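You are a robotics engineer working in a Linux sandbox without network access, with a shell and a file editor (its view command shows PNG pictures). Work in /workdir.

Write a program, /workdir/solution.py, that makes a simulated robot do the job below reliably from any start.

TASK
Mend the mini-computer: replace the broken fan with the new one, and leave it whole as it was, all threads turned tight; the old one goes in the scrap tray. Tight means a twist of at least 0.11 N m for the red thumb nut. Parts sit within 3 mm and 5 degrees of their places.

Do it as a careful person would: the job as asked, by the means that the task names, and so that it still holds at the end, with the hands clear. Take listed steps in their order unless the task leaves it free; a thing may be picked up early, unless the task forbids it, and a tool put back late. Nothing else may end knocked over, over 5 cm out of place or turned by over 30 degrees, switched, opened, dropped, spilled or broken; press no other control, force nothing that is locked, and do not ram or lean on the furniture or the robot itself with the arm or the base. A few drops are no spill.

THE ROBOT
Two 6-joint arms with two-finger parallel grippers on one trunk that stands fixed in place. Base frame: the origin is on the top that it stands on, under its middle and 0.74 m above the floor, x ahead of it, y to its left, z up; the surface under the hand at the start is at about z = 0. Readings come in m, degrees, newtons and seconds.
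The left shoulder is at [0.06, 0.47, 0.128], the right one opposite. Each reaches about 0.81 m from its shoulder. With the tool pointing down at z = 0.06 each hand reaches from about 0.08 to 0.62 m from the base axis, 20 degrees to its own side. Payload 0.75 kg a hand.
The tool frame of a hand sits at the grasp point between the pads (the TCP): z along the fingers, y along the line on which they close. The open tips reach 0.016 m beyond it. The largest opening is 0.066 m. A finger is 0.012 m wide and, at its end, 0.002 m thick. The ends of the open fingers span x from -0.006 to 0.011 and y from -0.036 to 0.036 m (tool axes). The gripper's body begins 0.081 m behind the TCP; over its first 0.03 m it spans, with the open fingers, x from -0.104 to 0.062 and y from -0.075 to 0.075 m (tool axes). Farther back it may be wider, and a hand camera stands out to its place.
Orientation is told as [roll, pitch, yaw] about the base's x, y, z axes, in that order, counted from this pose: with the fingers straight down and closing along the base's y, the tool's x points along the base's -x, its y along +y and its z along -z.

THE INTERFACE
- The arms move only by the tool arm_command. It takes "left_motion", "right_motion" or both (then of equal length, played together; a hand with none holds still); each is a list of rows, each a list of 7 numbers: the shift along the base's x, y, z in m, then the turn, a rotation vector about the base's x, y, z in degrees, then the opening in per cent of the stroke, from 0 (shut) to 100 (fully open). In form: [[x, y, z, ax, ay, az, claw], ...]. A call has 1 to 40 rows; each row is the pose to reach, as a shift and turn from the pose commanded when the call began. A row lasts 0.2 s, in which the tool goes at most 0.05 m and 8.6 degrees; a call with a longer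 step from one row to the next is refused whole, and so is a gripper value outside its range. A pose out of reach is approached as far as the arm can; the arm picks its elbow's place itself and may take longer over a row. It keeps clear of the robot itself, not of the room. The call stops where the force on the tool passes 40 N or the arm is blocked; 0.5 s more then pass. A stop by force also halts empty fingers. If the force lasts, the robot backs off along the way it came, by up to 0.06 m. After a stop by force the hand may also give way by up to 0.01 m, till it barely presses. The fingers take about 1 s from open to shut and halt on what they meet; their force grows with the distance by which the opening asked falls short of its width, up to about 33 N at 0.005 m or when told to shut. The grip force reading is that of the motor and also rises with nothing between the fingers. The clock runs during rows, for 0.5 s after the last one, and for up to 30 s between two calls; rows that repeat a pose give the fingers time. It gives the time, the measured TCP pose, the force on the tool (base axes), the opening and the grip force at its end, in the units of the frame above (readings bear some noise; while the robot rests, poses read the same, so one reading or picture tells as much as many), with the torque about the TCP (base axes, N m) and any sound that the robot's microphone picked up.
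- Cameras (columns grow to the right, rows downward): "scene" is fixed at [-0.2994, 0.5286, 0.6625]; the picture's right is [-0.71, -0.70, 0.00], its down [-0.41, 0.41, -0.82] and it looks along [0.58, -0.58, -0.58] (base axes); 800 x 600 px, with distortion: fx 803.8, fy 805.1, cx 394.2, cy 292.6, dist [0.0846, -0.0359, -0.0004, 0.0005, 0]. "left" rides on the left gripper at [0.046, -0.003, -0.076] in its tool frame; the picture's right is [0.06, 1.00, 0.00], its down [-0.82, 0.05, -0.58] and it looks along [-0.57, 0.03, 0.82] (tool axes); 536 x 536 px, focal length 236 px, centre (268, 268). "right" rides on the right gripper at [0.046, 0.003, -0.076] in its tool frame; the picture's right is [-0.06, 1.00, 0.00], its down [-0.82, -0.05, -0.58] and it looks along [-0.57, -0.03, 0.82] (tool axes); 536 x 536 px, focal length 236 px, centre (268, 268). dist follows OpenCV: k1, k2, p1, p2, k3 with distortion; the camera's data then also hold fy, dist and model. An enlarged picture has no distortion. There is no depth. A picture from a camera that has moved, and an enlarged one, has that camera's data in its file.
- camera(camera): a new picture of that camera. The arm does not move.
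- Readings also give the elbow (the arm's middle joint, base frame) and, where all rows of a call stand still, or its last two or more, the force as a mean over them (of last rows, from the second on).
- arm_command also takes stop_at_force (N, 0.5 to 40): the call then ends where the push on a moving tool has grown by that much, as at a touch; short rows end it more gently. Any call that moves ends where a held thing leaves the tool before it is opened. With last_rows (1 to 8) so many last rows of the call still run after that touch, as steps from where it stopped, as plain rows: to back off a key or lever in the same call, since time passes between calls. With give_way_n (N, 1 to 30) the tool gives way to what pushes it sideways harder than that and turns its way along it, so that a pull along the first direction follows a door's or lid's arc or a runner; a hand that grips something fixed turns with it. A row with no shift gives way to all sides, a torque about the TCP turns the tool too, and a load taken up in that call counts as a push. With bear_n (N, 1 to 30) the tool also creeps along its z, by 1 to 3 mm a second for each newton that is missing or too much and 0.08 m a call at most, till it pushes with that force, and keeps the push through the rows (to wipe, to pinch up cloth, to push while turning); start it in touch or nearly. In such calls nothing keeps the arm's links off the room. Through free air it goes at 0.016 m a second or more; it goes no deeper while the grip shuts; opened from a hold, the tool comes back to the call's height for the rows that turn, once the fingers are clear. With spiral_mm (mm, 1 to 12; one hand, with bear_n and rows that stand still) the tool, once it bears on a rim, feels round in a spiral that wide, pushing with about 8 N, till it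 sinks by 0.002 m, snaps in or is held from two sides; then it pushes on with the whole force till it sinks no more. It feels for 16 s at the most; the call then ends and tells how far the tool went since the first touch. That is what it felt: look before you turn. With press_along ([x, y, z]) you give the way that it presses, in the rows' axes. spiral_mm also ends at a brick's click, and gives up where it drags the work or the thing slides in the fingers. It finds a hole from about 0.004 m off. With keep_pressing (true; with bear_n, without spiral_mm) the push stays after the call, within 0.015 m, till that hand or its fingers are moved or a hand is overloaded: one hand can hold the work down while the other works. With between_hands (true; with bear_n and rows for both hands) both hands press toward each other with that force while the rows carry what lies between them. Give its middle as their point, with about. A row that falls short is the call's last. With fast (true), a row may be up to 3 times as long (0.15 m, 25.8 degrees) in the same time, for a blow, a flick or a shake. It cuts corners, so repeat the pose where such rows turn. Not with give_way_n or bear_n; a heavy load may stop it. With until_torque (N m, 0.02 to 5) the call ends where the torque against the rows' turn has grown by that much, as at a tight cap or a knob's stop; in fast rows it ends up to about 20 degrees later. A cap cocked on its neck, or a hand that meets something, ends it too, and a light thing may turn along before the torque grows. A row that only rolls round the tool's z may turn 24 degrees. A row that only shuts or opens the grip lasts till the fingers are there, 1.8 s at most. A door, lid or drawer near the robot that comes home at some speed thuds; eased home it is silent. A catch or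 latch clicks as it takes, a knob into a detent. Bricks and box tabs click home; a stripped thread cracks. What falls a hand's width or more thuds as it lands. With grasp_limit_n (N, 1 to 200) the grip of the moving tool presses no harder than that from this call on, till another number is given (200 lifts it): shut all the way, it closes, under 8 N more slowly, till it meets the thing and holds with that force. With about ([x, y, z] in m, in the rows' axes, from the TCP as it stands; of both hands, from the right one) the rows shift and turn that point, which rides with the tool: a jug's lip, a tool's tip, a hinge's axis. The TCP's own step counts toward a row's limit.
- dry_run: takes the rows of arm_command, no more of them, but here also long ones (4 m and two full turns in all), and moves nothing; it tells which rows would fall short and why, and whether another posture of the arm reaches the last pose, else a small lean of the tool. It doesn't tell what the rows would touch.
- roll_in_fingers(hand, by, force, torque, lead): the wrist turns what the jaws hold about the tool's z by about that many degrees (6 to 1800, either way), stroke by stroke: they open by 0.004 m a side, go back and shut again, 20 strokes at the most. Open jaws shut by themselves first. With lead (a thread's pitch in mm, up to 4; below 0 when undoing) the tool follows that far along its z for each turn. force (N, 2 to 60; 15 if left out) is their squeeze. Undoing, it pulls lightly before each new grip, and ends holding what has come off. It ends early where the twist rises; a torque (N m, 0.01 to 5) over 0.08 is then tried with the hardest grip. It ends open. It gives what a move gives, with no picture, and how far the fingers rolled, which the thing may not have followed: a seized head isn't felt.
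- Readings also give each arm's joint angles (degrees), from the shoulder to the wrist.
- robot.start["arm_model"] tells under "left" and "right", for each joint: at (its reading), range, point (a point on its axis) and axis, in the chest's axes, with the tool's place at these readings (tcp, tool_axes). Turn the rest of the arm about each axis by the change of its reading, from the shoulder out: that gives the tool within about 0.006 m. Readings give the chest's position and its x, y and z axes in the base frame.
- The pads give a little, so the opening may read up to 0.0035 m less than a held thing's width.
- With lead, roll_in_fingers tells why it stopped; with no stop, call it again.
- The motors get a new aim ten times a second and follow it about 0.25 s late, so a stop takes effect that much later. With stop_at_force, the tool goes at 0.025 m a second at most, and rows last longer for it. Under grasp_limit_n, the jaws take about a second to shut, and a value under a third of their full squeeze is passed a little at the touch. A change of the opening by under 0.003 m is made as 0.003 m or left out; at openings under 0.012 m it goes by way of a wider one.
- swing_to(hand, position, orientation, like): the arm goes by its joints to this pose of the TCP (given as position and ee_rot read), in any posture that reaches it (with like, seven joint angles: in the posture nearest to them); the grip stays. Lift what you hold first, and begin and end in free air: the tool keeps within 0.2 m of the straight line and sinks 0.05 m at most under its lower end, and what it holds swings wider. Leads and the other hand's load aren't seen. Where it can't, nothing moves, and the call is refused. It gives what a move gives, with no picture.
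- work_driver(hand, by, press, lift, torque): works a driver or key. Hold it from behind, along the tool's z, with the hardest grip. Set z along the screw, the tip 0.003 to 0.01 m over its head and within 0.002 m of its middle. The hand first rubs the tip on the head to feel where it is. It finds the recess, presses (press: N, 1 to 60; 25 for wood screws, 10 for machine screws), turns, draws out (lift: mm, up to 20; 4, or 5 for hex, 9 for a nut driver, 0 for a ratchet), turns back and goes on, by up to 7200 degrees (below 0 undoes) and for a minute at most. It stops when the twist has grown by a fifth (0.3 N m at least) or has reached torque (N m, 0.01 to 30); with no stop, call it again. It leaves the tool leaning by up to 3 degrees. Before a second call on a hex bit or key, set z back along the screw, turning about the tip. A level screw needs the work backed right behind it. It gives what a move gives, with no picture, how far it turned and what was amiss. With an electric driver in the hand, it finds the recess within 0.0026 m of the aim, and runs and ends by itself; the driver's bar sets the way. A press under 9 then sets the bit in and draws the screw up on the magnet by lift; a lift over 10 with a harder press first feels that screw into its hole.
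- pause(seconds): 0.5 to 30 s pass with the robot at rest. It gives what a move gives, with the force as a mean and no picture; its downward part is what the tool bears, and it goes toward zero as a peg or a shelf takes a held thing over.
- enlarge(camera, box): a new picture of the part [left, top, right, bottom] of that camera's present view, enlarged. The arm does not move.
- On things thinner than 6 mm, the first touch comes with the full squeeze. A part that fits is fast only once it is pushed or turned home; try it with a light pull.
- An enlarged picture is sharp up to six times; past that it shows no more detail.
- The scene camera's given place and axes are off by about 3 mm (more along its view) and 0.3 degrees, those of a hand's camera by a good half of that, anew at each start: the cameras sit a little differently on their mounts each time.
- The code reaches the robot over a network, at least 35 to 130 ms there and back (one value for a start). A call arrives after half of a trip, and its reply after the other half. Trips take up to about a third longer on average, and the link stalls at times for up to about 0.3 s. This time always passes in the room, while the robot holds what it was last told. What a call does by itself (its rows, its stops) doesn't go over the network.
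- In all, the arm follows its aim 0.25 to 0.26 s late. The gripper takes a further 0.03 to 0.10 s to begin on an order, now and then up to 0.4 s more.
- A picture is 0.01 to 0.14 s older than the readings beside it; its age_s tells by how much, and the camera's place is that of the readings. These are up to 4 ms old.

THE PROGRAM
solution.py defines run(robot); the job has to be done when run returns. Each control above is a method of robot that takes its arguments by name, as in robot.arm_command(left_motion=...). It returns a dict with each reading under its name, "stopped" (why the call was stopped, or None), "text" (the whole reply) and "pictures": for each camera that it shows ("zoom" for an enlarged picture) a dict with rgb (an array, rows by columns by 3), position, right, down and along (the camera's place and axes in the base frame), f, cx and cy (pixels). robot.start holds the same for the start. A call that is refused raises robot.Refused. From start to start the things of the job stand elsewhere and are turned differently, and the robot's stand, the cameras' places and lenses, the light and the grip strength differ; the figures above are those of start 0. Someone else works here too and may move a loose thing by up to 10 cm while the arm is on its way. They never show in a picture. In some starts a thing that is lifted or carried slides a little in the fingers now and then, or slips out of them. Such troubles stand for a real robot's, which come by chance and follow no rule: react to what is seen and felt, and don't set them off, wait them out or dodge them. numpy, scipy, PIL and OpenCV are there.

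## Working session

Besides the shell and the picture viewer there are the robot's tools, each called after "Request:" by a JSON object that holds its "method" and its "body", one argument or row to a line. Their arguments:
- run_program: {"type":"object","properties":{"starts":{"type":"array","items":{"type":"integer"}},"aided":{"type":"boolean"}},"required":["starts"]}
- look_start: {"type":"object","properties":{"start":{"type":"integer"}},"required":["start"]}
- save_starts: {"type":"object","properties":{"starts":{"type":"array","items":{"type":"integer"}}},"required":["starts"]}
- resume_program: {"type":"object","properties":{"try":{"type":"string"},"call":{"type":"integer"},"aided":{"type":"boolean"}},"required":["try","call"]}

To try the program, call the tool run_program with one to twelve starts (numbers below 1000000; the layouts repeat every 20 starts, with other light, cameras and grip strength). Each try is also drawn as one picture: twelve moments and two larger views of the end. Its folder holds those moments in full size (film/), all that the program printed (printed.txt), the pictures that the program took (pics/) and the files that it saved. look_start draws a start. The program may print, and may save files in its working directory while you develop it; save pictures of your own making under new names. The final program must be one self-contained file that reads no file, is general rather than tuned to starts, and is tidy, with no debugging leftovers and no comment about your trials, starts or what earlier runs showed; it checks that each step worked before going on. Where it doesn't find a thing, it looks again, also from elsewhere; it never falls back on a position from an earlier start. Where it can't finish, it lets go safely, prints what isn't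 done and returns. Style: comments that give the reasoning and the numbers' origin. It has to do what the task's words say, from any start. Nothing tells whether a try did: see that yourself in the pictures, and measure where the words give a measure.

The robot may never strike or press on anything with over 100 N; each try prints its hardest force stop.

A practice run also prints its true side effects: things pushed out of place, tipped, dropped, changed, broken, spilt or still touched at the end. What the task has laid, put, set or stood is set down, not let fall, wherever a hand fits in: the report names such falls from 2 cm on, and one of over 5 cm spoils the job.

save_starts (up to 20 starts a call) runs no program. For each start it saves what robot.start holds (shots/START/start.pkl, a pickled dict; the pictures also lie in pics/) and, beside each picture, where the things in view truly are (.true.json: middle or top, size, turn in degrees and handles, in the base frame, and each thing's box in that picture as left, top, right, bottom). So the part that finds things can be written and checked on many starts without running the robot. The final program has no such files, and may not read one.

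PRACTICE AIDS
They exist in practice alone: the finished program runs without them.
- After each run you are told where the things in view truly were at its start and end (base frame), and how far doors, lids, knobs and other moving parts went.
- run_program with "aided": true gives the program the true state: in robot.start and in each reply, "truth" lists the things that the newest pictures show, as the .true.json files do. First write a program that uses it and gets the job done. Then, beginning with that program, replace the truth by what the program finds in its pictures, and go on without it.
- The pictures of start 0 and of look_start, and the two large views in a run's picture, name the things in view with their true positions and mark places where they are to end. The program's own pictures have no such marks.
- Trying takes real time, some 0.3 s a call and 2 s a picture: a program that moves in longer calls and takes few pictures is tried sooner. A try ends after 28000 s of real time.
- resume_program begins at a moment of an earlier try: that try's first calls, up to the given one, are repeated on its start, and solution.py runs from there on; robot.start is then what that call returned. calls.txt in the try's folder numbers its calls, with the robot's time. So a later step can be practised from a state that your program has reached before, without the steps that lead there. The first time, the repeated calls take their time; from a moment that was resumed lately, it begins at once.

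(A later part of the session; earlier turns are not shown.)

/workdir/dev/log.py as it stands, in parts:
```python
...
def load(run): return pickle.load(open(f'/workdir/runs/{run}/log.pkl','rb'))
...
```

```bash
cd /workdir; cat src/60_handling.py
```

```text
# ---------------------------------------------------------------- taking and placing parts

# How far to the side, in the tool's frame, the lid is held to look past it at the case.
PEEK = 0.05
# The parts go in from about 1.2 mm off. If two tries fail, the aim itself is off, and is varied by that much.
NUDGES = np.array([(0, 0, 0), (0, 0, 0), (1, 0, 0), (-1, 0, 0), (0, 1, 0), (0, -1, 0)]) * 1.2 * MM


class Handling(Sight):
    """Takes parts and sets them down."""

    def turned(self, part, T):
        """The poses in which a part may lie at T. The lid and the duct keep the way they face."""
        step = 360 if part in (self.lid, self.duct) else part.shape.period or 45
        return [T @ spun(yaw) for yaw in range(0, 360, step)]

    def lying_at(self, part, spot):
        """The ways to set a part down at a spot, the best first. So near the bench a hand can turn
        by only about 100 degrees. A part that is far from level may therefore have to be let go at
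        a slant from which it tips on to its foot, or on to its side, to be taken again."""
        yaws = (0, 90, -90, 180) if part is self.lid else (0, 45, -45, 90, -90, 135, -135, 180)
        slants, goals = (20, 112) if part in self.nuts else (20, 45, 68) + (90,) * (part is not self.duct), []
        for slant in [0] + [slant for slant in slants if slant < tilt_of(part.pose) - 10]:
            for spin in range(0, 360, 360 if not slant else 90 if part.shape.period else 45):
                T = pose(turn=(slant, 0, 0)) @ spun(spin)
                body = apply(T, part.shape.body)
                T = pose(-np.r_[body.mean(0)[:2], body[:, 2].min()]) @ T
                goals += [spot @ spun(yaw) @ T for yaw in yaws]
        return goals

    def fuss(self, part, goal):
        """The cost of the work that is left if a part is set down at goal."""
        turn = abs(wrap(yaw_of(goal) - yaw_of(self.case.pose))) * (part in (self.lid, self.duct))
        return tilt_of(goal) / 20 + turn / 180

    def easiest(self, arm, part, grasp, goals, limit=IMPOSSIBLE):
        """The least cost with which this grasp sets a part down at one of the goals, and that goal."""
        best = limit, goals[0]
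        for goal in goals:
            cost, T = self.fuss(part, goal), goal @ grasp
            if part is self.lid and goal[2, 3] > 0.04 and not part.on:
                cost += (max(arm.stretch(raised(T, 0.025) @ pose((-PEEK, 0, 0))) - 0.58, 0) / 0.005) ** 2
            cost += self.awkwardness(arm, T, part, best[0] - cost)
            if cost < best[0]:
                best = cost, goal
        return best

    def best_grasp(self, arm, part, goals, square):
        """The least cost of taking a part to one of the goals, and the grasp for it."""
        best = IMPOSSIBLE, None
        for cost, grasp in part.grasps(square):
            if cost < best[0]:
                cost += self.awkwardness(arm, part.pose @ grasp, part, best[0] - cost)
            if cost < best[0] and not part.on:
                cost += 4 * (not self.in_sight(arm, part.pose @ grasp, part))
            if cost < best[0]:
                limit = best[0] - cost
                rest = self.easiest(arm, part, grasp, goals, limit)[0]
                if rest < limit:
                    best = cost + rest, grasp
        return best

    def choose(self, part, goals_of, square):
        """The least cost of taking a part to a goal, and the arm for it. goals_of holds each arm's goals."""
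        return min(((self.best_grasp(arm, part, goals, square)[0] + 0.5 * self.arms.index(arm), arm)
                    for arm, goals in goals_of.items()), key=lambda pair: pair[0], default=(np.inf, None))

    def approach(self, arm, part, grasp_for):
        """Bring the open fingers over a part till it is seen where it was expected."""
        self.clear_for(arm)
        arm.set_fingers(part.opening)
        for _ in range(4):
            grasp = grasp_for()
            if grasp is None:
                break
            expected = part.pose @ grasp
            if part.on is self.case:
                self.overlook(arm, expected)
            else:
                self.travel(arm, drawn_back(expected, 0.05))
                self.look(arm, part, 8 * MM)
            change, expected = gap(expected, part.pose @ grasp), part.pose @ grasp
            if norm(change[:3]) < 0.025 and norm(change[3:]) < 12:
                arm.go(drawn_back(expected, 0.02))
                self.look(arm, part, 4 * MM, part if part in self.nuts else None)
                change = gap(expected, part.pose @ grasp)
                if norm(change[:3]) < 0.012 and norm(change[3:]) < 12:
                    return grasp
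        raise Mishap(f"the {arm.side} hand can't get at the {part.name}")

    def shut_on(self, arm, part):
        """The pads give, so the opening reads up to 3.5 mm less than the part's width."""
        if not -4.5 * MM < arm.set_fingers(0) - part.width < 2.5 * MM:
            arm.set_fingers(part.opening)
            raise Missing(part.on or part, "isn't between the fingers")

    def grip(self, arm, part, goals, square):
        grasp = self.approach(arm, part, lambda: self.best_grasp(arm, part, goals, square)[1])
        T = part.pose @ grasp
        arm.settle(drawn_back(T, 0.014), 2 * MM, height=3 * MM)
        if not part.askew:
            arm.settle(T, 2 * MM)
        elif arm.lower(T, 9 * MM, MM, -T[:3, 2]) > 4 * MM:
            raise Missing(part, "lies where the fingers don't fit")
        arm.relax()
        self.shut_on(arm, part)

    def lift(self, arm, part):
        """Lift a gripped part off, and make sure that the case stays behind."""
        arm.load, arm.grip = part, inv(arm.tool) @ part.pose
        arm.grip[1, 3] = 0
        start, was_on = arm.tool, part.on
        part.lay(part.pose, askew=part.askew)
        part.fast = False
        arm.go(raised(start, 0.008), step=3 * MM, free=False)
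        arm.go(raised(start, 0.02), step=0.01)
        view = arm.view()
        if was_on and part is not self.lid:
            mark = self.landmark(self.case)
            stayed, came = (locate(view, mark.shape, raised(mark.pose, dz), [3 * MM, 3 * MM, 3 * MM, 2, 2, 3])
                            for dz in (0, 0.012))
            fit = came if came.match > 1.15 * stayed.match else stayed
            rise = (fit.pose @ inv(mark.pose) @ part.pose - part.pose)[2, 3]
            if rise > 0.011 and fit.match > mark.shape.sure:
                arm.go(start, step=3 * MM, free=False)
                part.lay(part.seat, self.case)
                self.let_go(arm)
                raise Mishap(f"the {part.name} didn't come off")

    def take(self, arm, part, goals, square):
        self.grip(arm, part, goals, square)
        self.lift(arm, part)

    def let_go(self, arm):
        """Ease the push, open the fingers and draw them back clear of the part. The aim stays a
        little low, for a joint whose sag is misjudged would lift the part again."""
        arm.load = None
        arm.relax(sink=3 * MM)
        if arm.opening == 0:
            arm.set_fingers(arm.value("grip_width") + 16 * MM)
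        arm.go(drawn_back(arm.tool, 0.03), step=0.01)

    def set_down(self, arm, goals):
        """Set the load down on the level ground at the easiest of the goals, and let go."""
        part = arm.load
        goal = self.easiest(arm, part, inv(arm.grip), goals)[1]
        self.travel(arm, raised(goal, 0.02) @ inv(arm.grip))
        arm.view()
        T = goal @ inv(arm.grip)
        doubt = min(3 * arm.doubt(T, 0, 0)[2], 9 * MM)
        arm.go(raised(T, doubt + 4 * MM), step=0.01)
        if arm.lower(T, doubt + MM, doubt + 9 * MM) > 13 * MM:
            arm.go(raised(T, 0.03))
            self.bare &= norm(CELLS - goal[:3, 3], axis=-1) > part.shape.radius
            raise Mishap(f"something lies where the {part.name} was to go")
        T = arm.tool @ arm.grip
        slanted = tilt_of(goal) > 1
        part.lay(T if slanted else levelled(T, goal[2, 3]), askew=slanted)
        self.let_go(arm)
        if not slanted:
            self.look(arm, part, 4 * MM)
        elif not self.hunt(part):
            raise Missing(part)

    def put_aside(self, part, takers=()):
        """Set a part on a free spot, if possible within reach of one of the takers."""
        self.survey()
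        goals_of = {}
        for arm in self.arms:
            taker = arm if arm in takers or not takers or part.flipped else takers[0]
            for spot in (self.spot(part, arm, taker), self.spot(part, arm, arm)):
                if spot is not None:
                    goals_of.setdefault(arm, self.lying_at(part, spot))
        cost, arm = self.choose(part, goals_of, bool(part.on))
        if cost >= IMPOSSIBLE:
            raise Missing(part.on or part, "lies where no hand can take it")
        self.take(arm, part, goals_of[arm], bool(part.on))
        self.set_down(arm, goals_of[arm])

    def make_ready(self, part, goal, seated):
        """Move a part till one arm can take it straight to the goal, and give that arm. If it is
        to be seated there, it has to lie flat and be taken squarely."""
        takers = [arm for arm in self.arms if arm.reaches(goal)] or [self.nearest_arm(goal)]
        for tries in range(5):
            if not (seated and part.askew):
                goals_of = {arm: self.turned(part, goal) for arm in self.arms}
                cost, arm = self.choose(part, goals_of, seated or bool(part.on))
                if cost < (IMPOSSIBLE if tries else 5):
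                    return arm
            self.put_aside(part, takers)
        raise Mishap(f"the {part.name} can't be taken to its place")

    def shift_case(self, by):
        self.case.local = pose(by * [1, 1, 0]) @ self.case.local

    def slide_case(self, goal):
        """Slide the case by the boss on its lid; it is too heavy for a hand to lift."""
        goals = [goal @ self.lid.seat]
        cost, arm = self.choose(self.lid, {arm: goals for arm in self.arms}, False)
        if cost >= IMPOSSIBLE:
            raise Mishap("the case is out of reach")
        self.grip(arm, self.lid, goals, False)
        held, lead = inv(self.case.pose) @ arm.tool, np.zeros(6)
        for _ in range(4):
            # The drag holds the soft arm back, so the aim leads by what is still missing.
            arm.go(moved(goal @ held, lead), step=5 * MM, free=False)
            short = gap(arm.tool, goal @ held) * [1, 1, 0, 0, 0, 1]
            lead += short
            if norm(short[:2]) < 3 * MM and abs(short[5]) < 3:
                break
        self.case.seen_at(levelled(arm.tool @ inv(held), 0))
        self.let_go(arm)
        self.look(arm, self.case, 4 * MM)

    def aim(self, arm, tool_at):
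        """Measure where the load's seat is from close by. tool_at gives the tool's pose that puts
        the load some height over the seat."""
        part = arm.load
        if part is self.lid:
            # The lid hides the case. It is looked past from two places to one side, and what the
            # distance does to the result is reckoned back to no distance.
            seen = []
            for aside, shift in ((PEEK, 5 * MM), (PEEK / 2, 1.5 * MM)):
                self.travel(arm, tool_at(part.entry + 4 * MM) @ pose((-aside, 0, 0)))
                self.look(arm, self.case, shift)
                seen.append(self.case.pose[:3, 3])
            self.shift_case(seen[1] - seen[0])
        elif part in self.nuts:
            # The lid has play on the studs, so the stud itself is sought, just above the held nut.
            self.look(arm, self.case, 4 * MM)
            arm.settle(tool_at(0.028), 2 * MM, height=2 * MM)
            stud = raised(self.case.pose @ part.seat, -THREAD)
            fit = locate(arm.view(CLOSE_UP), STUD_SHAPE, stud, [MM, MM, 0.1 * MM, 0.1, 0.1, 0.1])
            if fit.shown > 0.45:
                if fit.match < STUD_SHAPE.least:
                    raise Missing(self.case)
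                self.shift_case(fit.pose[:3, 3] - stud[:3, 3])
        else:
            arm.settle(tool_at(part.entry + 6 * MM), 2 * MM, height=2 * MM)
            self.look(arm, self.case)
        if not arm.grip_seen:
            raise Mishap(f"the {part.name} sits badly in the fingers")

    def height_over_seat(self, arm):
        """How far the load is over its seat, by a picture that shows both. Depth is what one
        picture tells worst, so the grip as it was measured before counts half."""
        before = arm.grip
        if arm.load is not self.lid:
            self.look(arm, self.case)
        return (inv(self.case.pose @ arm.load.seat) @ arm.tool @ (before + arm.grip) / 2)[2, 3]

    def enter(self, arm):
        """Lower the load into its seat in the case. Gives the tool's pose with the load seated."""
        part = arm.load
        goals = self.turned(part, self.case.pose @ part.seat)
        if part in self.nuts:
            # Only the grille tells the height at a corner of the lid, so the camera has to be on that side.
            goals = [goal for goal in goals if (arm.grip @ inv(goal) @ self.case.pose)[0, 3] > 0.04]
        seat = inv(self.case.pose) @ self.easiest(arm, part, inv(arm.grip), goals)[1]

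        def tool_at(height):
            return raised(self.case.pose @ seat, height) @ inv(arm.grip)

        if part is not self.lid:
            self.travel(arm, tool_at(0.028 if part in self.nuts else 0.04))
            self.look(arm, self.case, 6 * MM)
        for nudge in NUDGES:
            self.aim(arm, tool_at)
            self.shift_case(nudge)
            arm.go(tool_at(part.entry + 8 * MM), step=0.01)
            arm.settle(tool_at(part.entry + 2 * MM), 0.6 * MM, part.shape.radius, 1.5 * MM)
            arm.lower(tool_at(0), part.entry - MM, 5 * MM)
            self.shift_case(-nudge)
            if -3 * MM < self.height_over_seat(arm) < 0.6 * part.entry:
                return tool_at(0)
            arm.go(tool_at(part.entry + 6 * MM), step=3 * MM, free=False)
        raise Mishap(f"the {part.name} doesn't go into its place")
```

```bash
cd /workdir; cat src/70_job.py; cat w/ik.py; cat w/t1.py; ls runs | tail -15
```

```text
# ---------------------------------------------------------------- the job

# One stroke of the wrist on a nut, in degrees.
STROKE_TURN = 160
# The task asks for 0.11 N m; the roll joint's friction makes the reading unsure by 0.04 N m.
TIGHT = 0.15


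class Repair(Handling):
    def __init__(self, robot):
        super().__init__(robot)
        self.case_was_at = None

    def look_around(self):
        self.survey()
        # The arm with more bare bench round it takes the case apart, as it has room for the parts.
        self.arms.sort(key=lambda arm: -self.bare[cells_from(arm) < 0.5].sum())
        self.case_was_at = self.case.pose

    def bring_case_within_reach(self):
        """Slide the closed case a little, if the arms can't work on it where it stands."""
        if self.arms[0].reaches(self.case.pose, 0.005) and all(self.arm_for(
                self.case.pose @ nut.seat) for nut in self.nuts):
            return
        self.survey()
        here, yaw = self.case.pose[:3, 3], yaw_of(self.case.pose)
        spare, way = self.spare_room(self.case, yaw), norm(CELLS - here, axis=-1)
        # The strokes on the nuts shift the case by up to 15 mm, which has to leave it within reach.
        beyond = np.max([np.min([cells_from(arm, apply(spun(yaw), nut.seat[:3, 3] * [1, 1, 0]))
                                 for arm in self.arms], 0) for nut in self.nuts], 0) - (REACH - 0.02)
        cost = way + 10 * np.maximum(beyond, 0) + np.min([
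            0.1 * i + 10 * np.maximum(cells_from(arm) - (REACH - 0.025), 0) for i, arm in enumerate(self.arms)], 0)
        for share in (1, 0.7, 0.4):
            cost[at_cells(spare, here + share * (CELLS - here)) <= min(at_cells(spare, here), 0) - CELL] = np.inf
        if way.ravel()[cost.argmin()] > 0.01:
            self.slide_case(flat(*CELLS.reshape(-1, 3)[cost.argmin()], yaw))

    def over_nut(self, nut, yaw):
        return pose(nut.pose[:3, 3]) @ nut.grasp(yaw)

    def stroke_yaw(self, arm, nut):
        """The tool's yaw in the middle of the least awkward stroke."""
        def cost(yaw):
            q = arm.solve(self.over_nut(nut, yaw))
            if q is None or abs(q[5]) > ROLL - 10 - STROKE_TURN / 2:
                return np.inf
            return sum(self.awkwardness(arm, self.over_nut(nut, yaw + STROKE_TURN * share), nut)
                       for share in (-0.5, -0.25, 0, 0.25, 0.5))

        return min(range(0, 360, 20), key=cost)

    def height_of(self, nut):
        """A nut's height over the lid, as reckoned from the turns so far."""
        return nut.local[2, 3] - nut.seat[2, 3] + THREAD

    def centre_on(self, arm, nut, yaw):
        """Put the roll axis on the nut's, or each stroke would drag the case about.
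        Gives the nut's height over the lid as seen."""
        fit = locate(arm.view(CLOSE_UP), NUT_SHAPE, nut.pose, [2 * MM, 2 * MM, 2 * MM, 0.1, 0.1, 0.1])
        if fit.match < NUT_SHAPE.least:
            self.give_up_on(arm, nut)
        self.shift_case(fit.pose[:3, 3] - nut.pose[:3, 3])
        arm.settle(self.over_nut(nut, yaw), 1.2 * MM, 0, 1.8 * MM)
        return fit.pose[2, 3] - nut.seat[2, 3] + THREAD

    def turn_nut(self, arm, nut, angle, **options):
        """Grip a nut and turn it. Gives how far the hand turned, and whether the twist stopped it."""
        self.shut_on(arm, nut)
        before, gripped_at = arm.joints[5], arm.tool[2, 3]
        reply = arm.roll(angle, **options)
        turned = np.sign(angle) * abs(arm.joints[5] - before)
        nut.local = raised(nut.seat, np.clip(self.height_of(nut) + PITCH * turned / 360, 0, THREAD) - THREAD)
        if arm.tool[2, 3] > gripped_at + 2 * MM and self.height_of(nut) > THREAD - 1.5 * MM:
            # The stud stands only 3 mm into a loose nut, so it would fall off if it were let go now.
            self.lift(arm, nut)
            raise Mishap("a loose nut rose with the hand")
        return turned, "torque" in (reply["stopped"] or "")

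    def turn_back(self, arm, nut, turned):
        arm.set_fingers(nut.width + 12 * MM)
        arm.roll(-turned)

    def arm_for_nut(self, nut):
        arm = self.arm_for(self.case.pose @ nut.seat)
        if not arm:
            raise Mishap("a nut is out of reach")
        return arm

    def come_over_nut(self, arm, nut, side):
        """Bring a hand over a nut on its stud, at one end of its stroke. Gives the tool's yaw."""
        yaw = self.stroke_yaw(arm, nut) + side * STROKE_TURN / 2
        self.approach(arm, nut, lambda: inv(nut.pose) @ self.over_nut(nut, yaw))
        arm.settle(raised(self.over_nut(nut, yaw), 0.014), 2 * MM, height=3 * MM)
        arm.go(self.over_nut(nut, yaw), step=0.01)
        return yaw

    def unscrew(self, nut):
        self.survey()
        arm = self.arm_for_nut(nut)
        spot = self.spot(nut, arm, arm)
        if spot is None:
            raise Mishap("there is no room for a nut")
        yaw = self.come_over_nut(arm, nut, -1)
        leads = []
        # Once the nut is at the top of its thread, half a turn more makes sure that it is off.
        for _ in range(30):
            # Its height as seen may be 1.5 mm off throughout, so only the change tells that it follows.
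            leads.append(self.centre_on(arm, nut, yaw) - self.height_of(nut))
            behind = np.mean(leads[:3]) - np.mean(leads[-3:])
            at_top = self.height_of(nut) > THREAD - 1e-6
            if at_top and behind > 1.5 * MM:
                nut.local, at_top, leads = raised(nut.seat, -behind), False, leads[:3]
            self.turn_nut(arm, nut, STROKE_TURN)
            if at_top:
                self.lift(arm, nut)
                self.set_down(arm, self.lying_at(nut, spot))
                return
            self.turn_back(arm, nut, STROKE_TURN)
        raise Mishap("a nut doesn't come off")

    def remove(self, part):
        """Take a part off the case and lay it on the bench."""
        if part.on and self.lid.on:
            self.bring_case_within_reach()
        if part.on and part in self.nuts:
            self.unscrew(part)
        else:
            self.put_aside(part)

    def scrap(self, fan):
        def goals():
            return self.turned(fan, raised(self.tray.pose, TRAY_FLOOR))

        arm = self.make_ready(fan, goals()[0], False)
        self.take(arm, fan, goals(), bool(fan.on))
        goal = self.easiest(arm, fan, inv(arm.grip), goals())[1]
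        self.travel(arm, raised(goal, 0.05) @ inv(arm.grip))
        self.look(arm, self.tray, 8 * MM)
        self.set_down(arm, goals())
        if apart(fan.pose, self.tray.pose) > 0.025:
            raise Missing(fan, "doesn't lie in the tray")
        fan.lay(inv(self.tray.pose) @ fan.pose, self.tray)

    def fetch(self, part):
        """Get a part into a hand that reaches its seat, once that is seen to be ready for it."""
        arm = self.make_ready(part, self.case.pose @ part.seat, True)
        goals = self.turned(part, self.case.pose @ part.seat)
        grasp = self.best_grasp(arm, part, goals, True)[1]
        self.clear_for(arm)
        arm.set_fingers(STROKE)
        view = self.overlook(arm, self.easiest(arm, part, grasp, goals)[1] @ grasp)
        under = {self.duct: self.new_fan, self.lid: self.duct}.get(part)
        if under:
            self.check_seat(under, arm.view(box_round(view, under.pose[:3, 3], 0.05)))
        self.take(arm, part, self.turned(part, self.case.pose @ part.seat), True)
        return arm

    def fit(self, part):
        """Put a part in its place in the case, and see that it lies there."""
        if part.on:
            self.put_aside(part)
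        arm = self.fetch(part)
        self.link.heard = ""
        T = self.enter(arm)
        if part is self.new_fan:
            # A push fit goes home under 30 N at the most, and is heard to snap.
            for depth in range(6, 31, 3):
                if "snap" in self.link.heard or arm.value("ft_force")[2] > 30:
                    break
                arm.go(raised(T, -depth * MM), free=False)
            part.fast = "snap" in self.link.heard
        part.lay(part.seat, self.case)
        self.let_go(arm)
        self.check_seat(part, arm.view() if part is self.lid else self.look(arm, self.case))
        if part is self.new_fan and not part.fast:
            raise Mishap("the new fan didn't snap in")

    def screw_on(self, nut):
        self.bring_case_within_reach()
        if not nut.on:
            arm = self.fetch(nut)
            self.enter(arm)
            nut.lay(nut.seat, self.case)
            self.let_go(arm)
        arm = self.arm_for_nut(nut)
        yaw, stops, leads = self.come_over_nut(arm, nut, 1), 0, []
        for stroke in range(30):
            height = self.centre_on(arm, nut, yaw)
            leads.append(height - self.height_of(nut))
            if stroke > 8 and self.height_of(nut) + np.mean(leads[-3:]) - np.mean(leads[:3]) > THREAD - 1.5 * MM:
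                nut.local = nut.seat
                arm.go(raised(arm.tool, 0.03))
                self.unscrew(nut)
                raise Mishap("a nut didn't catch its thread")
            # A stop comes 0.25 s late and the twist grows by 0.005 N m a degree, so the last turn is slow.
            low = min(height, self.height_of(nut)) < 0.8 * PITCH
            angle, pace = (STROKE_TURN / 2, 4) if low else (STROKE_TURN, 23)
            turned, tight = self.turn_nut(arm, nut, -angle, pace=pace, until_torque=TIGHT)
            # It counts as tight when it is down on the lid and has stood the twist in two grips running.
            stops = stops + 1 if tight and height < 1.5 * MM else 0
            if stops == 2:
                nut.fast = True
                self.let_go(arm)
                return
            self.turn_back(arm, nut, turned)
        raise Mishap("a nut doesn't get tight")

    def open_steps(self):
        """The steps that are left to do, as far as is known, by name."""
        if self.case_was_at is None:
            return [("the whole repair", self.look_around)]
        steps, named = [], dict(zip(self.nuts, ("first nut", "second nut")))
        for part in (*self.nuts, self.lid, self.duct):
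            if not self.new_fan.fast and (part.on or part.askew and self.old_fan.on is self.case):
                steps.append((f"taking off the {named.get(part, part.name)}", partial(self.remove, part)))
        if self.old_fan.on is not self.tray:
            steps.append(("scrapping the broken fan", partial(self.scrap, self.old_fan)))
        for part in (self.new_fan, self.duct, self.lid):
            if not (self.new_fan.fast and part.on):
                steps.append((f"fitting the {part.name}", partial(self.fit, part)))
        for nut in self.nuts:
            if not nut.fast:
                steps.append((f"tightening the {named[nut]}", partial(self.screw_on, nut)))
        # The task lets a thing end up to 50 mm and 30 degrees from where it was; half is allowed here.
        strayed = gap(self.case_was_at, self.case.pose)
        if norm(strayed[:2]) > 0.025 or abs(strayed[5]) > 15:
            steps.append(("sliding the case back", partial(self.slide_case, self.case_was_at)))
        return steps

    def empty_hand(self, arm):
        """Set down what a hand carries, or let go of what it grips."""
        if arm.load:
            spot = self.spot(arm.load, arm, arm)
            if spot is None:
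                raise Mishap(f"there is no room for the {arm.load.name}")
            self.set_down(arm, self.lying_at(arm.load, spot))
        elif arm.tool[2, 3] < 0.12:
            self.let_go(arm)

    def recover(self):
        for arm in self.arms:
            self.empty_hand(arm)
        self.survey()

    def withdraw(self, arm):
        """Leave with an empty hand. A load that finds no place is lowered where it is till it rests."""
        with suppress(Mishap, self.link.robot.Refused):
            if arm.load:
                self.empty_hand(arm)
        with suppress(Mishap, self.link.robot.Refused):
            if arm.load:
                height = (arm.tool @ arm.grip)[2, 3]
                arm.lower(raised(arm.tool, -height), height, 5 * MM)
        with suppress(Mishap, self.link.robot.Refused):
            if arm.opening == 0:
                self.let_go(arm)
        with suppress(Mishap, self.link.robot.Refused):
            self.go_home(arm)


def run(robot):
    repair, mishaps, shaken = Repair(robot), 0, False
    for _ in range(80):
        steps = repair.open_steps()
        if not steps or mishaps > 14:
            break
        name, step = ("clearing up", repair.recover) if shaken else steps[0]
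        try:
            step()
            shaken = False
        except (Mishap, robot.Refused) as mishap:
            print(f"While {name}: {mishap}.")
            mishaps, shaken = mishaps + 1, True
    for arm in repair.arms:
        repair.withdraw(arm)
    left = [name for name, _ in repair.open_steps()]
    print("Not done: " + ", ".join(left) + "." if left else "The fan is replaced.")
import sys;sys.path.insert(0,'/workdir/dev')
from util import *
load_src(globals())
s=pickle.load(open('/workdir/shots/0/start.pkl','rb'))
class R:
    start=s
    class Refused(Exception): pass
job=Repair(R());arm=job.arms[0];job.strange[:]=-1
Q={'q':arm.joints};home=arm.solve(arm.home)
Arm.joints=property(lambda self:Q['q']);Arm.read=property(lambda self:self.chain.forward(Q['q']))
rng=np.random.default_rng(0);n=bad=miss=0;worst=[]
for i in range(1500):
    a,r=rng.uniform(-100,10),rng.uniform(.22,.68);p=np.array([.06+r*np.cos(np.radians(a)),.47+r*np.sin(np.radians(a)),rng.uniform(.01,.07)])
    T=flat(*p,rng.uniform(0,360))@pose(turn=(0,rng.choice([0,15,30,42,55,70,85]),0))@spun(rng.uniform(0,360))@FINGERS_DOWN
    Q['q']=home;q=arm.solve(T)
    if q is None and arm.stretch(T)<STRETCH:
        for k in range(6):
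            Q['q']=home+rng.normal(size=6)*[20,10,10,80,30,80];q2=arm.solve(T)
            if q2 is not None and q2[4]>25 and abs(q2[5])<160: miss+=1;break
    if q is None or abs(q[5])>160 or q[4]<22 or arm.stretch(T)>.595: continue
    n+=1;Q['q']=q
    try:
        qs=[q]
        for S in(drawn_back(T,.03),raised(drawn_back(T,.03),CRUISE-drawn_back(T,.03)[2,3]),None,arm.home):
            if S is None: S=arm.within(drawn_back(T,.03),.48);S=raised(S,CRUISE-S[2,3])
            Q['q']=arm.solve_leaning(S);qs.append(Q['q'])
        d=abs(np.diff(qs,axis=0));low=min(arm.chain.forward(x)[2,3] for x in np.linspace(qs[3],qs[4],12))
        worst.append((d[0].max(),d[1].max(),d[2].max(),low,abs(q[3])))
    except Mishap: bad+=1;print('stuck',len(qs),np.round(p*1e3),np.round(q),tilt_of(T@FINGERS_DOWN))
w=np.array(worst);print(n,'bad',bad,'missed',miss);print(np.percentile(w,[0,1,50,90,99,100],axis=0))
import sys;sys.path.insert(0,'/workdir/dev')
from log import *
L=load(sys.argv[1]);lo,hi=int(sys.argv[2]),int(sys.argv[3])
for e in L:
    if e['kind']=='call' and lo<=e['n']<=hi:
        h='left' if 'left_motion' in e['args'] else 'right' if 'right_motion' in e['args'] else None
        s=''
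        if h: s='cmd z %.1f read z %.1f j %s'%(e['arms'][h]['command'][2,3]*1e3,e['r'][h+'_position'][2]*1e3,np.round(e['r'][h+'_joint angles'],1).tolist())
        tr=[(t['name'][-8:],np.round(np.array(t['centre'])*1e3,1).tolist()) for t in (e['truth'] or []) if 'nut' in t['name']]
        print(e['n'],short(e['where'])[-30:],s,tr)
028_start217
028_start218
028_start219
029_start300
029_start301
029_start302
029_start303
029_start304
029_start305
029_start306
029_start307
029_start308
029_start309
029_start311
029_start312
```

```bash
cd /workdir; export OMP_NUM_THREADS=1 OPENBLAS_NUM_THREADS=1; head -20 runs/029_start303/printed.txt; head -12 runs/029_start303/calls.txt | cut -c1-250; python3 dev/log.py 029_start303 0 8; python3 w/t1.py 029_start303 0 8; cat dev/hook.py
```

```text
While the whole repair: a pose is out of the right arm's reach. n3
While clearing up: a pose is out of the right arm's reach. n3
While clearing up: a pose is out of the right arm's reach. n3
While clearing up: a pose is out of the right arm's reach. n3
While clearing up: a pose is out of the right arm's reach. n3
While clearing up: a pose is out of the right arm's reach. n3
While clearing up: a pose is out of the right arm's reach. n3
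While clearing up: a pose is out of the right arm's reach. n3
While clearing up: a pose is out of the right arm's reach. n3
While clearing up: a pose is out of the right arm's reach. n3
While clearing up: a pose is out of the right arm's reach. n3
While clearing up: a pose is out of the right arm's reach. n3
While clearing up: a pose is out of the right arm's reach. n3
While clearing up: a pose is out of the right arm's reach. n3
While clearing up: a pose is out of the right arm's reach. n3
Not done: the whole repair.
real 71 s, fits 0 s
1 0.9 s swing_to
2 2.1 s arm_command
3 3.9 s arm_command
1 t1 survey/go_home/travel/get_in_step l swing_to (318.4 271.9 270.2 y-0.1 t1.1) F [0, 1, 2] Tz 0.01 w66.0   
2 t2 survey/go_home/travel/drive3 l 3 (316.2 272.6 190.3 y-0.1 t1.4) F [3, -2, 2] Tz 0.03 w66.0   
3 t4 survey/go_home/travel/drive3 l 6 (301.3 423.2 246.6 y0.2 t0.1) F [4, 0, 3] Tz -0.01 w66.0   
   3 MISHAP _run/look_around/_s/survey/go_home/travel/safe_height/solve_leaning ("a pose is out of the right arm's reach",)
   3 MISHAP _run/recover/_s/survey/go_home/travel/safe_height/solve_leaning ("a pose is out of the right arm's reach",)
   3 MISHAP _run/recover/_s/survey/go_home/travel/safe_height/solve_leaning ("a pose is out of the right arm's reach",)
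   3 MISHAP _run/recover/_s/survey/go_home/travel/safe_height/solve_leaning ("a pose is out of the right arm's reach",)
   3 MISHAP _run/recover/_s/survey/go_home/travel/safe_height/solve_leaning ("a pose is out of the right arm's reach",)
   3 MISHAP _run/recover/_s/survey/go_home/travel/safe_height/solve_leaning ("a pose is out of the right arm's reach",)
   3 MISHAP _run/recover/_s/survey/go_home/travel/safe_height/solve_leaning ("a pose is out of the right arm's reach",)
   3 MISHAP _run/recover/_s/survey/go_home/travel/safe_height/solve_leaning ("a pose is out of the right arm's reach",)
   3 MISHAP _run/recover/_s/survey/go_home/travel/safe_height/solve_leaning ("a pose is out of the right arm's reach",)
   3 MISHAP _run/recover/_s/survey/go_home/travel/safe_height/solve_leaning ("a pose is out of the right arm's reach",)
   3 MISHAP _run/recover/_s/survey/go_home/travel/safe_height/solve_leaning ("a pose is out of the right arm's reach",)
   3 MISHAP _run/recover/_s/survey/go_home/travel/safe_height/solve_leaning ("a pose is out of the right arm's reach",)
   3 MISHAP _run/recover/_s/survey/go_home/travel/safe_height/solve_leaning ("a pose is out of the right arm's reach",)
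   3 MISHAP _run/recover/_s/survey/go_home/travel/safe_height/solve_leaning ("a pose is out of the right arm's reach",)
   3 MISHAP _run/recover/_s/survey/go_home/travel/safe_height/solve_leaning ("a pose is out of the right arm's reach",)
   3 MISHAP _run/withdraw/go_home/travel/safe_height/solve_leaning ("a pose is out of the right arm's reach",)
1 vey/go_home/travel/get_in_step  [('humb nut', [328.0, 169.0, 52.0]), ('humb nut', [492.0, 178.0, 52.0])]
2 survey/go_home/travel/drive3 cmd z 271.1 read z 190.3 j [37.7, -5.3, 0.0, 103.4, -0.1, 83.3, 37.5] [('humb nut', [328.0, 169.0, 52.0]), ('humb nut', [492.0, 178.0, 52.0])]
3 survey/go_home/travel/drive3 cmd z 192.5 read z 246.6 j [10.9, -21.4, 0.0, 108.1, 0.1, 93.3, 11.0] [('humb nut', [328.0, 169.0, 52.0]), ('humb nut', [492.0, 178.0, 52.0])]
# ---- development hook (not part of the program)
import pickle,time,sys,traceback
np.set_printoptions(precision=2,suppress=True,linewidth=200)
NEW_FAN_SHAPE,FALLEN_NEW_FAN_SHAPE,EDGE_NEW_FAN_SHAPE=NEW_FAN_SHAPES
OLD_FAN_SHAPE,FALLEN_OLD_FAN_SHAPE,EDGE_OLD_FAN_SHAPE=OLD_FAN_SHAPES
STANDING_NUT_SHAPE,FLIPPED_NUT_SHAPE,LYING_NUT_SHAPE=FALLEN_NUT_SHAPES
LOG=[];_call=Link.call;_locate=locate;_run=run;_T0=time.time();_state=dict(n=0)
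def _where():
    f=sys._getframe(2);n=[]
    while f and f.f_code.co_name!='run':
        if f.f_code.co_name not in('<lambda>','send','drive','go','call','<listcomp>','_w'): n.append(f.f_code.co_name)
        f=f.f_back
    return '/'.join(n[::-1])
def _c(self,control,**k):
    _state['link']=self;_state['n']+=1
    try: r=_call(self,control,**k)
    except Exception as e:
        LOG.append(dict(kind='refused',control=control,args=k,where=_where(),why=str(e)));raise
    e=dict(kind='call',n=_state['n'],control=control,args=k,where=_where(),real=time.time()-_T0,r={a:b for a,b in r.items() if a not in('pictures','text','truth')},truth=r.get('truth'),
        text=[l for l in r.get('text','').split('\n') if not l.startswith(('left','right','chest','time','truth'))])
    if 'job' in _state: e['arms']={a.side:dict(command=a.command.copy(),lag=a.lag.copy(),error=a.error.value.copy(),grip=a.grip.copy(),load=a.load and a.load.name) for a in _state['job'].arms}
    for p in r.get('pictures',{}).values():
        p['id']=len(LOG);e['pic']={a:b for a,b in p.items() if a!='rgb'}
    LOG.append(e);return r
Link.call=_c
def locate(view,shape,guess,doubt):
    t=time.time();f=_locate(view,shape,guess,doubt)
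    if 'support' in _where(): return f
    LOG.append(dict(kind='fit',where=_where(),pic=view.data.get('id'),cam=view.pose.copy(),hidden=cv2.imencode('.png',view.hidden)[1],shape=[k for k,v in globals().items() if v is shape][0],guess=guess.copy(),doubt=np.array(doubt),pose=f.pose.copy(),match=f.match,shown=f.shown,spread=f.spread,t=time.time()-t))
    return f
_la=locate_askew
def locate_askew(view,shape,point,radius):
    t=time.time();n=len(LOG);f=_la(view,shape,point,radius);del LOG[n:]
    C=_state['job'].case.pose if _where().endswith('hunt') else np.eye(4);point=apply(C,point)
    LOG.append(dict(kind='fit',askew=(point,radius),where=_where()+'/ASKEW',pic=view.data.get('id'),cam=C@view.pose,hidden=cv2.imencode('.png',view.hidden)[1],shape=[k for k,v in globals().items() if v is shape][0],guess=pose(point),doubt=None,pose=C@f.pose,match=f.match,shown=f.shown,spread=f.spread,t=time.time()-t))
    return f
_su=support
def support(views,shape,T):
    r=_su(views,shape,T);LOG.append(dict(kind='note',where=_where(),text='support %s tilt %.0f %s'%([k for k,v in globals().items() if v is shape][0],tilt_of(r[1]),r[0])));return r
_ch=Handling.choose
def _c2(self,part,goals_of,square):
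    t=time.time();r=_ch(self,part,goals_of,square);LOG.append(dict(kind='note',where=_where(),text='choose %s sq%d -> %.2f %s (%.1f s)'%(part.name,square,r[0],r[1] and r[1].side,time.time()-t)));return r
Handling.choose=_c2
_drive=Mover.drive
def _w(self,q,*a,**k):
    q0,lag=self.joints,self.lag.copy();r=_drive(self,q,*a,**k)
    LOG.append(dict(kind='drive',side=self.side,where=_where(),q0=q0,q=q,q1=self.joints,lag=lag,T0=self.chain.forward(q0),T=self.chain.forward(q),T1=self.read,free=k.get('free',True)));return r
Mover.drive=_w
_init=Repair.__init__
def _i(self,robot): _init(self,robot);_state['job']=self;LOG.append(dict(kind='init',mount={a.side:a.mount for a in self.arms},start={k:v for k,v in robot.start.items() if k!='pictures'}))
Repair.__init__=_i
_mi=Mishap.__init__
def _m(self,*a): _mi(self,*a);LOG.append(dict(kind='mishap',why=str(a),where=_where()))
Mishap.__init__=_m
_sv=Sight.survey
def _s(self): _sv(self);LOG.append(dict(kind='map',bare=np.packbits(self.bare),strange=np.packbits(self.strange>0),poses={t.name+str(i):t.pose.copy() for i,t in enumerate(self.things)}))
Sight.survey=_s
def run(robot):
    try: _run(robot)
    finally:
        pickle.dump(LOG,open('log.pkl','wb'));print('real %.0f s, fits %.0f s'%(time.time()-_T0,sum(e['t'] for e in LOG if e['kind']=='fit')))
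```

```bash
cd /workdir; export OMP_NUM_THREADS=1 OPENBLAS_NUM_THREADS=1; cat > w/s0.py <<'E'
import sys;sys.path.insert(0,'/workdir/dev')
from log import *
import glob
for r in sorted(glob.glob('/workdir/runs/029*'))+sorted(glob.glob('/workdir/runs/028*')):
    L=load(r.split('/')[-1]);s=[e for e in L if e['kind']=='init'][0]['start']
    print(r[-12:],*[(s[h+'_position'],s[h+'_ee_rot'],s[h+'_joint angles']) for h in('right',)],s['left_joint angles'])
print(s['arm_model']['right'])
E
python3 w/s0.py; cat dev/util.py
```

```text
029_start300 ([0.3392, -0.0939, 0.2159], [-0.7, 0.4, 0.3], [53.4, 23.3, 0.0, 59.8, 0.0, 97.7, 53.0]) [48.9, -3.9, 0.0, 76.1, 0.0, 108.5, 48.8]
029_start301 ([0.3956, -0.4702, 0.2036], [-0.1, 0.8, -0.1], [0.0, -3.8, 0.0, 99.1, -0.1, 85.5, 0.1]) [27.3, -18.0, 0.0, 94.2, -0.1, 104.5, 27.1]
029_start302 ([0.3646, -0.2026, 0.2169], [-0.6, 0.7, 0.3], [41.3, 9.5, 0.0, 80.0, 0.0, 91.4, 41.0]) [51.8, 15.4, 0.0, 71.6, 0.0, 93.8, 51.5]
029_start303 ([0.353, -0.0241, 0.1975], [-2.2, 1.6, 0.3], [56.6, 52.4, 0.0, 11.2, 0.2, 119.1, 56.4]) [37.6, -5.4, 0.0, 88.0, -0.1, 98.3, 37.4]
029_start304 ([0.3357, -0.2489, 0.2704], [-0.6, 0.6, 0.3], [38.8, -0.1, 0.0, 82.0, -0.1, 98.9, 38.5]) [54.1, 27.2, 0.0, 53.6, 0.0, 100.2, 53.7]
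029_start305 ([0.3953, -0.4708, 0.2033], [-0.1, 0.8, 0.1], [0.0, -3.8, 0.0, 99.2, -0.1, 85.4, -0.2]) [7.3, -12.9, 0.0, 91.2, 0.0, 102.5, 7.3]
029_start306 ([0.3472, -0.0626, 0.2157], [-0.9, 0.6, 0.2], [54.8, 31.9, 0.0, 45.9, 0.1, 103.4, 54.6]) [24.5, 1.4, 0.0, 82.7, 0.0, 96.8, 24.3]
029_start307 ([0.2889, -0.0023, 0.2154], [-0.8, 0.4, 0.2], [63.9, 40.6, 0.0, 30.4, 0.1, 110.0, 63.7]) [21.3, -4.3, 0.0, 80.8, 0.1, 104.4, 21.3]
029_start308 ([0.3452, -0.074, 0.2161], [-0.7, 0.5, 0.3], [54.2, 28.5, 0.0, 51.4, 0.0, 101.0, 53.9]) [39.3, 1.6, 0.0, 90.2, 0.0, 89.2, 39.1]
029_start309 ([0.2886, -0.0174, 0.2157], [-0.8, 0.5, 0.3], [63.2, 34.6, 0.0, 41.0, 0.1, 105.3, 62.9]) [37.5, -6.4, 0.0, 93.1, 0.0, 94.2, 37.2]
029_start311 ([0.3389, -0.0988, 0.2418], [-0.7, 0.6, 0.4], [53.1, 23.5, 0.0, 54.6, 0.1, 102.9, 52.7]) [49.6, 4.0, 0.0, 71.7, 0.1, 105.1, 49.5]
029_start312 ([0.3432, -0.0803, 0.2159], [-0.8, 0.6, 0.3], [54.0, 26.9, 0.0, 54.2, 0.1, 99.9, 53.6]) [24.5, -2.0, 0.0, 85.8, 0.0, 97.0, 24.3]
028_start203 ([0.2884, -0.0078, 0.2155], [-0.8, 0.5, 0.3], [63.7, 38.1, 0.0, 34.9, 0.2, 108.0, 63.4]) [36.4, -11.0, 0.0, 89.4, -0.1, 102.5, 36.3]
028_start207 ([0.3494, -0.0475, 0.2159], [-0.8, 0.6, 0.3], [55.6, 36.7, 0.0, 37.4, 0.1, 106.9, 55.3]) [37.9, -4.1, 0.0, 88.4, 0.1, 96.6, 37.8]
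028_start208 ([0.3488, -0.0574, 0.2158], [-0.8, 0.5, 0.1], [55.1, 33.5, 0.0, 43.0, 0.0, 104.5, 54.9]) [38.7, -0.7, 0.0, 88.1, 0.0, 93.5, 38.5]
028_start211 ([0.3424, -0.0849, 0.216], [-0.8, 0.6, 0.4], [53.7, 25.7, 0.0, 56.0, 0.1, 99.3, 53.3]) [40.3, 5.5, 0.0, 85.3, 0.1, 90.1, 40.0]
028_start212 ([0.3511, -0.0341, 0.2155], [-0.8, 0.7, 0.3], [56.2, 42.9, 0.0, 26.1, 0.2, 112.1, 55.9]) [39.8, 3.8, 0.0, 82.8, 0.0, 94.3, 39.6]
028_start213 ([0.3303, -0.1227, 0.2169], [-0.7, 0.5, 0.4], [52.1, 16.8, 0.0, 69.6, 0.0, 94.5, 51.7]) [33.5, 7.3, 0.0, 82.9, 0.0, 90.7, 33.3]
028_start214 ([0.3346, -0.1096, 0.2165], [-0.7, 0.7, 0.3], [52.6, 19.8, 0.0, 65.2, 0.2, 95.9, 52.3]) [28.5, 2.7, 0.0, 88.8, 0.2, 89.4, 28.4]
028_start215 ([0.3472, -0.0607, 0.2159], [-0.8, 0.6, 0.4], [54.9, 32.4, 0.0, 45.0, 0.1, 103.7, 54.6]) [38.5, -1.5, 0.0, 86.3, 0.0, 96.1, 38.3]
028_start216 ([0.3455, -0.07, 0.2155], [-0.9, 0.6, 0.2], [54.5, 29.8, 0.0, 49.4, 0.0, 101.9, 54.2]) [37.2, -4.7, 0.0, 75.8, 0.0, 109.7, 37.0]
028_start217 ([0.2681, -0.1058, 0.2171], [-0.8, 0.4, 0.3], [60.2, 12.4, 0.0, 76.0, 0.0, 92.5, 59.9]) [50.3, 7.3, 0.0, 76.4, 0.1, 97.2, 50.1]
028_start218 ([0.2851, -0.2087, 0.2797], [-0.6, 0.5, 0.3], [49.2, -1.5, 0.0, 82.0, 0.0, 100.4, 49.0]) [54.6, 30.4, 0.0, 48.4, 0.1, 102.3, 54.3]
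028_start219 ([0.3953, -0.4705, 0.2031], [-0.2, 0.9, -0.1], [0.0, -3.8, 0.0, 99.2, -0.2, 85.5, 0.1]) [27.3, -11.9, 0.0, 94.9, 0.0, 97.7, 27.2]
{'at': [0.01, -3.76, 0.0, 99.18, -0.16, 85.48, 0.07], 'range': [[-175.0, 175.0], [-104.0, 70.0], [0.0, 0.0], [2.0, 178.0], [-175.0, 175.0], [-105.0, 126.0], [-175.0, 175.0]], 'point': [[0.06, -0.47, -0.048], [0.06, -0.47, 0.0], [0.06, -0.47, 0.0], [0.0998, -0.47, 0.3033], [0.2989, -0.47, 0.2844], [0.3984, -0.47, 0.2749], [0.3968, -0.4703, 0.1702]], 'axis': [[0.0, 0.0, 1.0], [-0.0001, 1.0, 0.0], [0.0, 0.0, 0.0], [-0.0001, 1.0, 0.0], [0.9955, 0.0001, -0.0946], [-0.0004, 1.0, -0.0028], [-0.0158, -0.0028, -0.9999]], 'slides': [False, False, False, False, False, False, False], 'tcp': [0.3953, -0.4705, 0.0752], 'tool_axes': [[-0.9999, 0.0017, 0.015], [0.0017, 1.0, -0.0028], [-0.015, -0.0028, -0.9999]]}
import glob,pickle,json,sys
def load_src(g,upto='99'):
    for f in sorted(glob.glob('/workdir/src/*.py')):
        if f.split('/')[-1][:2]<=upto: exec(compile(open(f).read(),f,'exec'),g)
    exec(open('/workdir/dev/alias.py').read(),g)
    g['np'].set_printoptions(precision=2,suppress=True,linewidth=200)
def draw(g,view,items,scale=1):
    cv2,np=g['cv2'],g['np']
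    im=view.data['rgb'][:,:,::-1].copy();im=(255*(im/255)**0.8).astype(np.uint8)
    im[view.hidden>0]=(im[view.hidden>0]*0.7+[60,0,0]).astype(np.uint8)
    im=cv2.resize(im,None,fx=scale,fy=scale,interpolation=cv2.INTER_CUBIC)
    for (E,T),col in zip(items,[(0,255,0),(255,0,255),(0,255,255),(255,255,0)]*5):
        for a in view.crossing(E,T)[1]:
            if abs(a).max()<3000: cv2.circle(im,(int((a[0]+.5)*scale*16-8),int((a[1]+.5)*scale*16-8)),12,col,-1,cv2.LINE_AA,4)
    return im
def sheet(g,ims,cols,sz=None,path='/workdir/w/o.png'):
    cv2,np=g['cv2'],g['np']
    if sz: ims=[cv2.resize(i,(sz,int(sz*i.shape[0]/i.shape[1])),interpolation=cv2.INTER_AREA) for i in ims]
    H=max(i.shape[0] for i in ims);W=max(i.shape[1] for i in ims)
    ims=[np.pad(i,((0,H-i.shape[0]),(0,W-i.shape[1]),(0,0))) for i in ims]
    while len(ims)%cols: ims.append(ims[0]*0)
    cv2.imwrite(path,np.vstack([np.hstack(ims[i:i+cols]) for i in range(0,len(ims),cols)]))
def plots(grid,cols,w=260,h=230,path='/workdir/w/o.png',line=False):
    """grid: list of (title,[(x,y),...])"""
    import cv2,numpy as np
    ims=[];C=[(0,0,220),(0,160,0),(220,0,0),(0,160,220),(200,0,200),(160,160,0),(0,0,0),(120,120,120),(0,90,140)]
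    for t,S in grid:
        im=np.full((h,w,3),255,np.uint8);S=[(np.array(x,float),np.array(y,float)) for x,y in S]
        X=np.concatenate([x for x,y in S]);Y=np.concatenate([y for x,y in S]);x0,x1,y0,y1=X.min(),X.max()+1e-9,Y.min(),Y.max()+1e-9
        f=lambda x,y:(int(8+(x-x0)/(x1-x0)*(w-16)),int(h-16-(y-y0)/(y1-y0)*(h-34)))
        cv2.line(im,f(x0,0),f(x1,0),(200,200,200));cv2.line(im,f(0,y0),f(0,y1),(200,200,200))
        for i,(x,y) in enumerate(S):
            for k,(a,b) in enumerate(zip(x,y)):
                cv2.circle(im,f(a,b),2,C[i%9],-1)
                if line and k: cv2.line(im,f(x[k-1],y[k-1]),f(a,b),C[i%9])
        cv2.putText(im,f'{t} y {y0:.2f}..{y1:.2f}',(3,12),0,.42,(0,0,0));cv2.putText(im,f'x {x0:.2f}..{x1:.2f}',(3,h-3),0,.42,(0,0,0));cv2.rectangle(im,(0,0),(w,h),(0,0,0));ims.append(im)
    while len(ims)%cols: ims.append(ims[0]*0)
    cv2.imwrite(path,np.vstack([np.hstack(ims[i:i+cols]) for i in range(0,len(ims),cols)]))
def readpose(g,r,h):
    T=g['pose'](r[h+'_position']);T[:3,:3]=g['Rotation'].from_euler('xyz',r[h+'_ee_rot'],degrees=True).as_matrix();return T@g['FINGERS_DOWN']
def rectify(g,v,T,z,half,res,c=(0,0)):
    cv2,np=g['cv2'],g['np'];a=np.arange(-half,half+1e-6,res);X,Y=np.meshgrid(a+c[0],-a+c[1])
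    uv=v.project(g['apply'](T,np.stack([X,Y,0*X+z],-1)*1e-3)).astype(np.float32)
    return cv2.remap(v.data['rgb'][:,:,::-1].copy(),uv,None,cv2.INTER_CUBIC)
```

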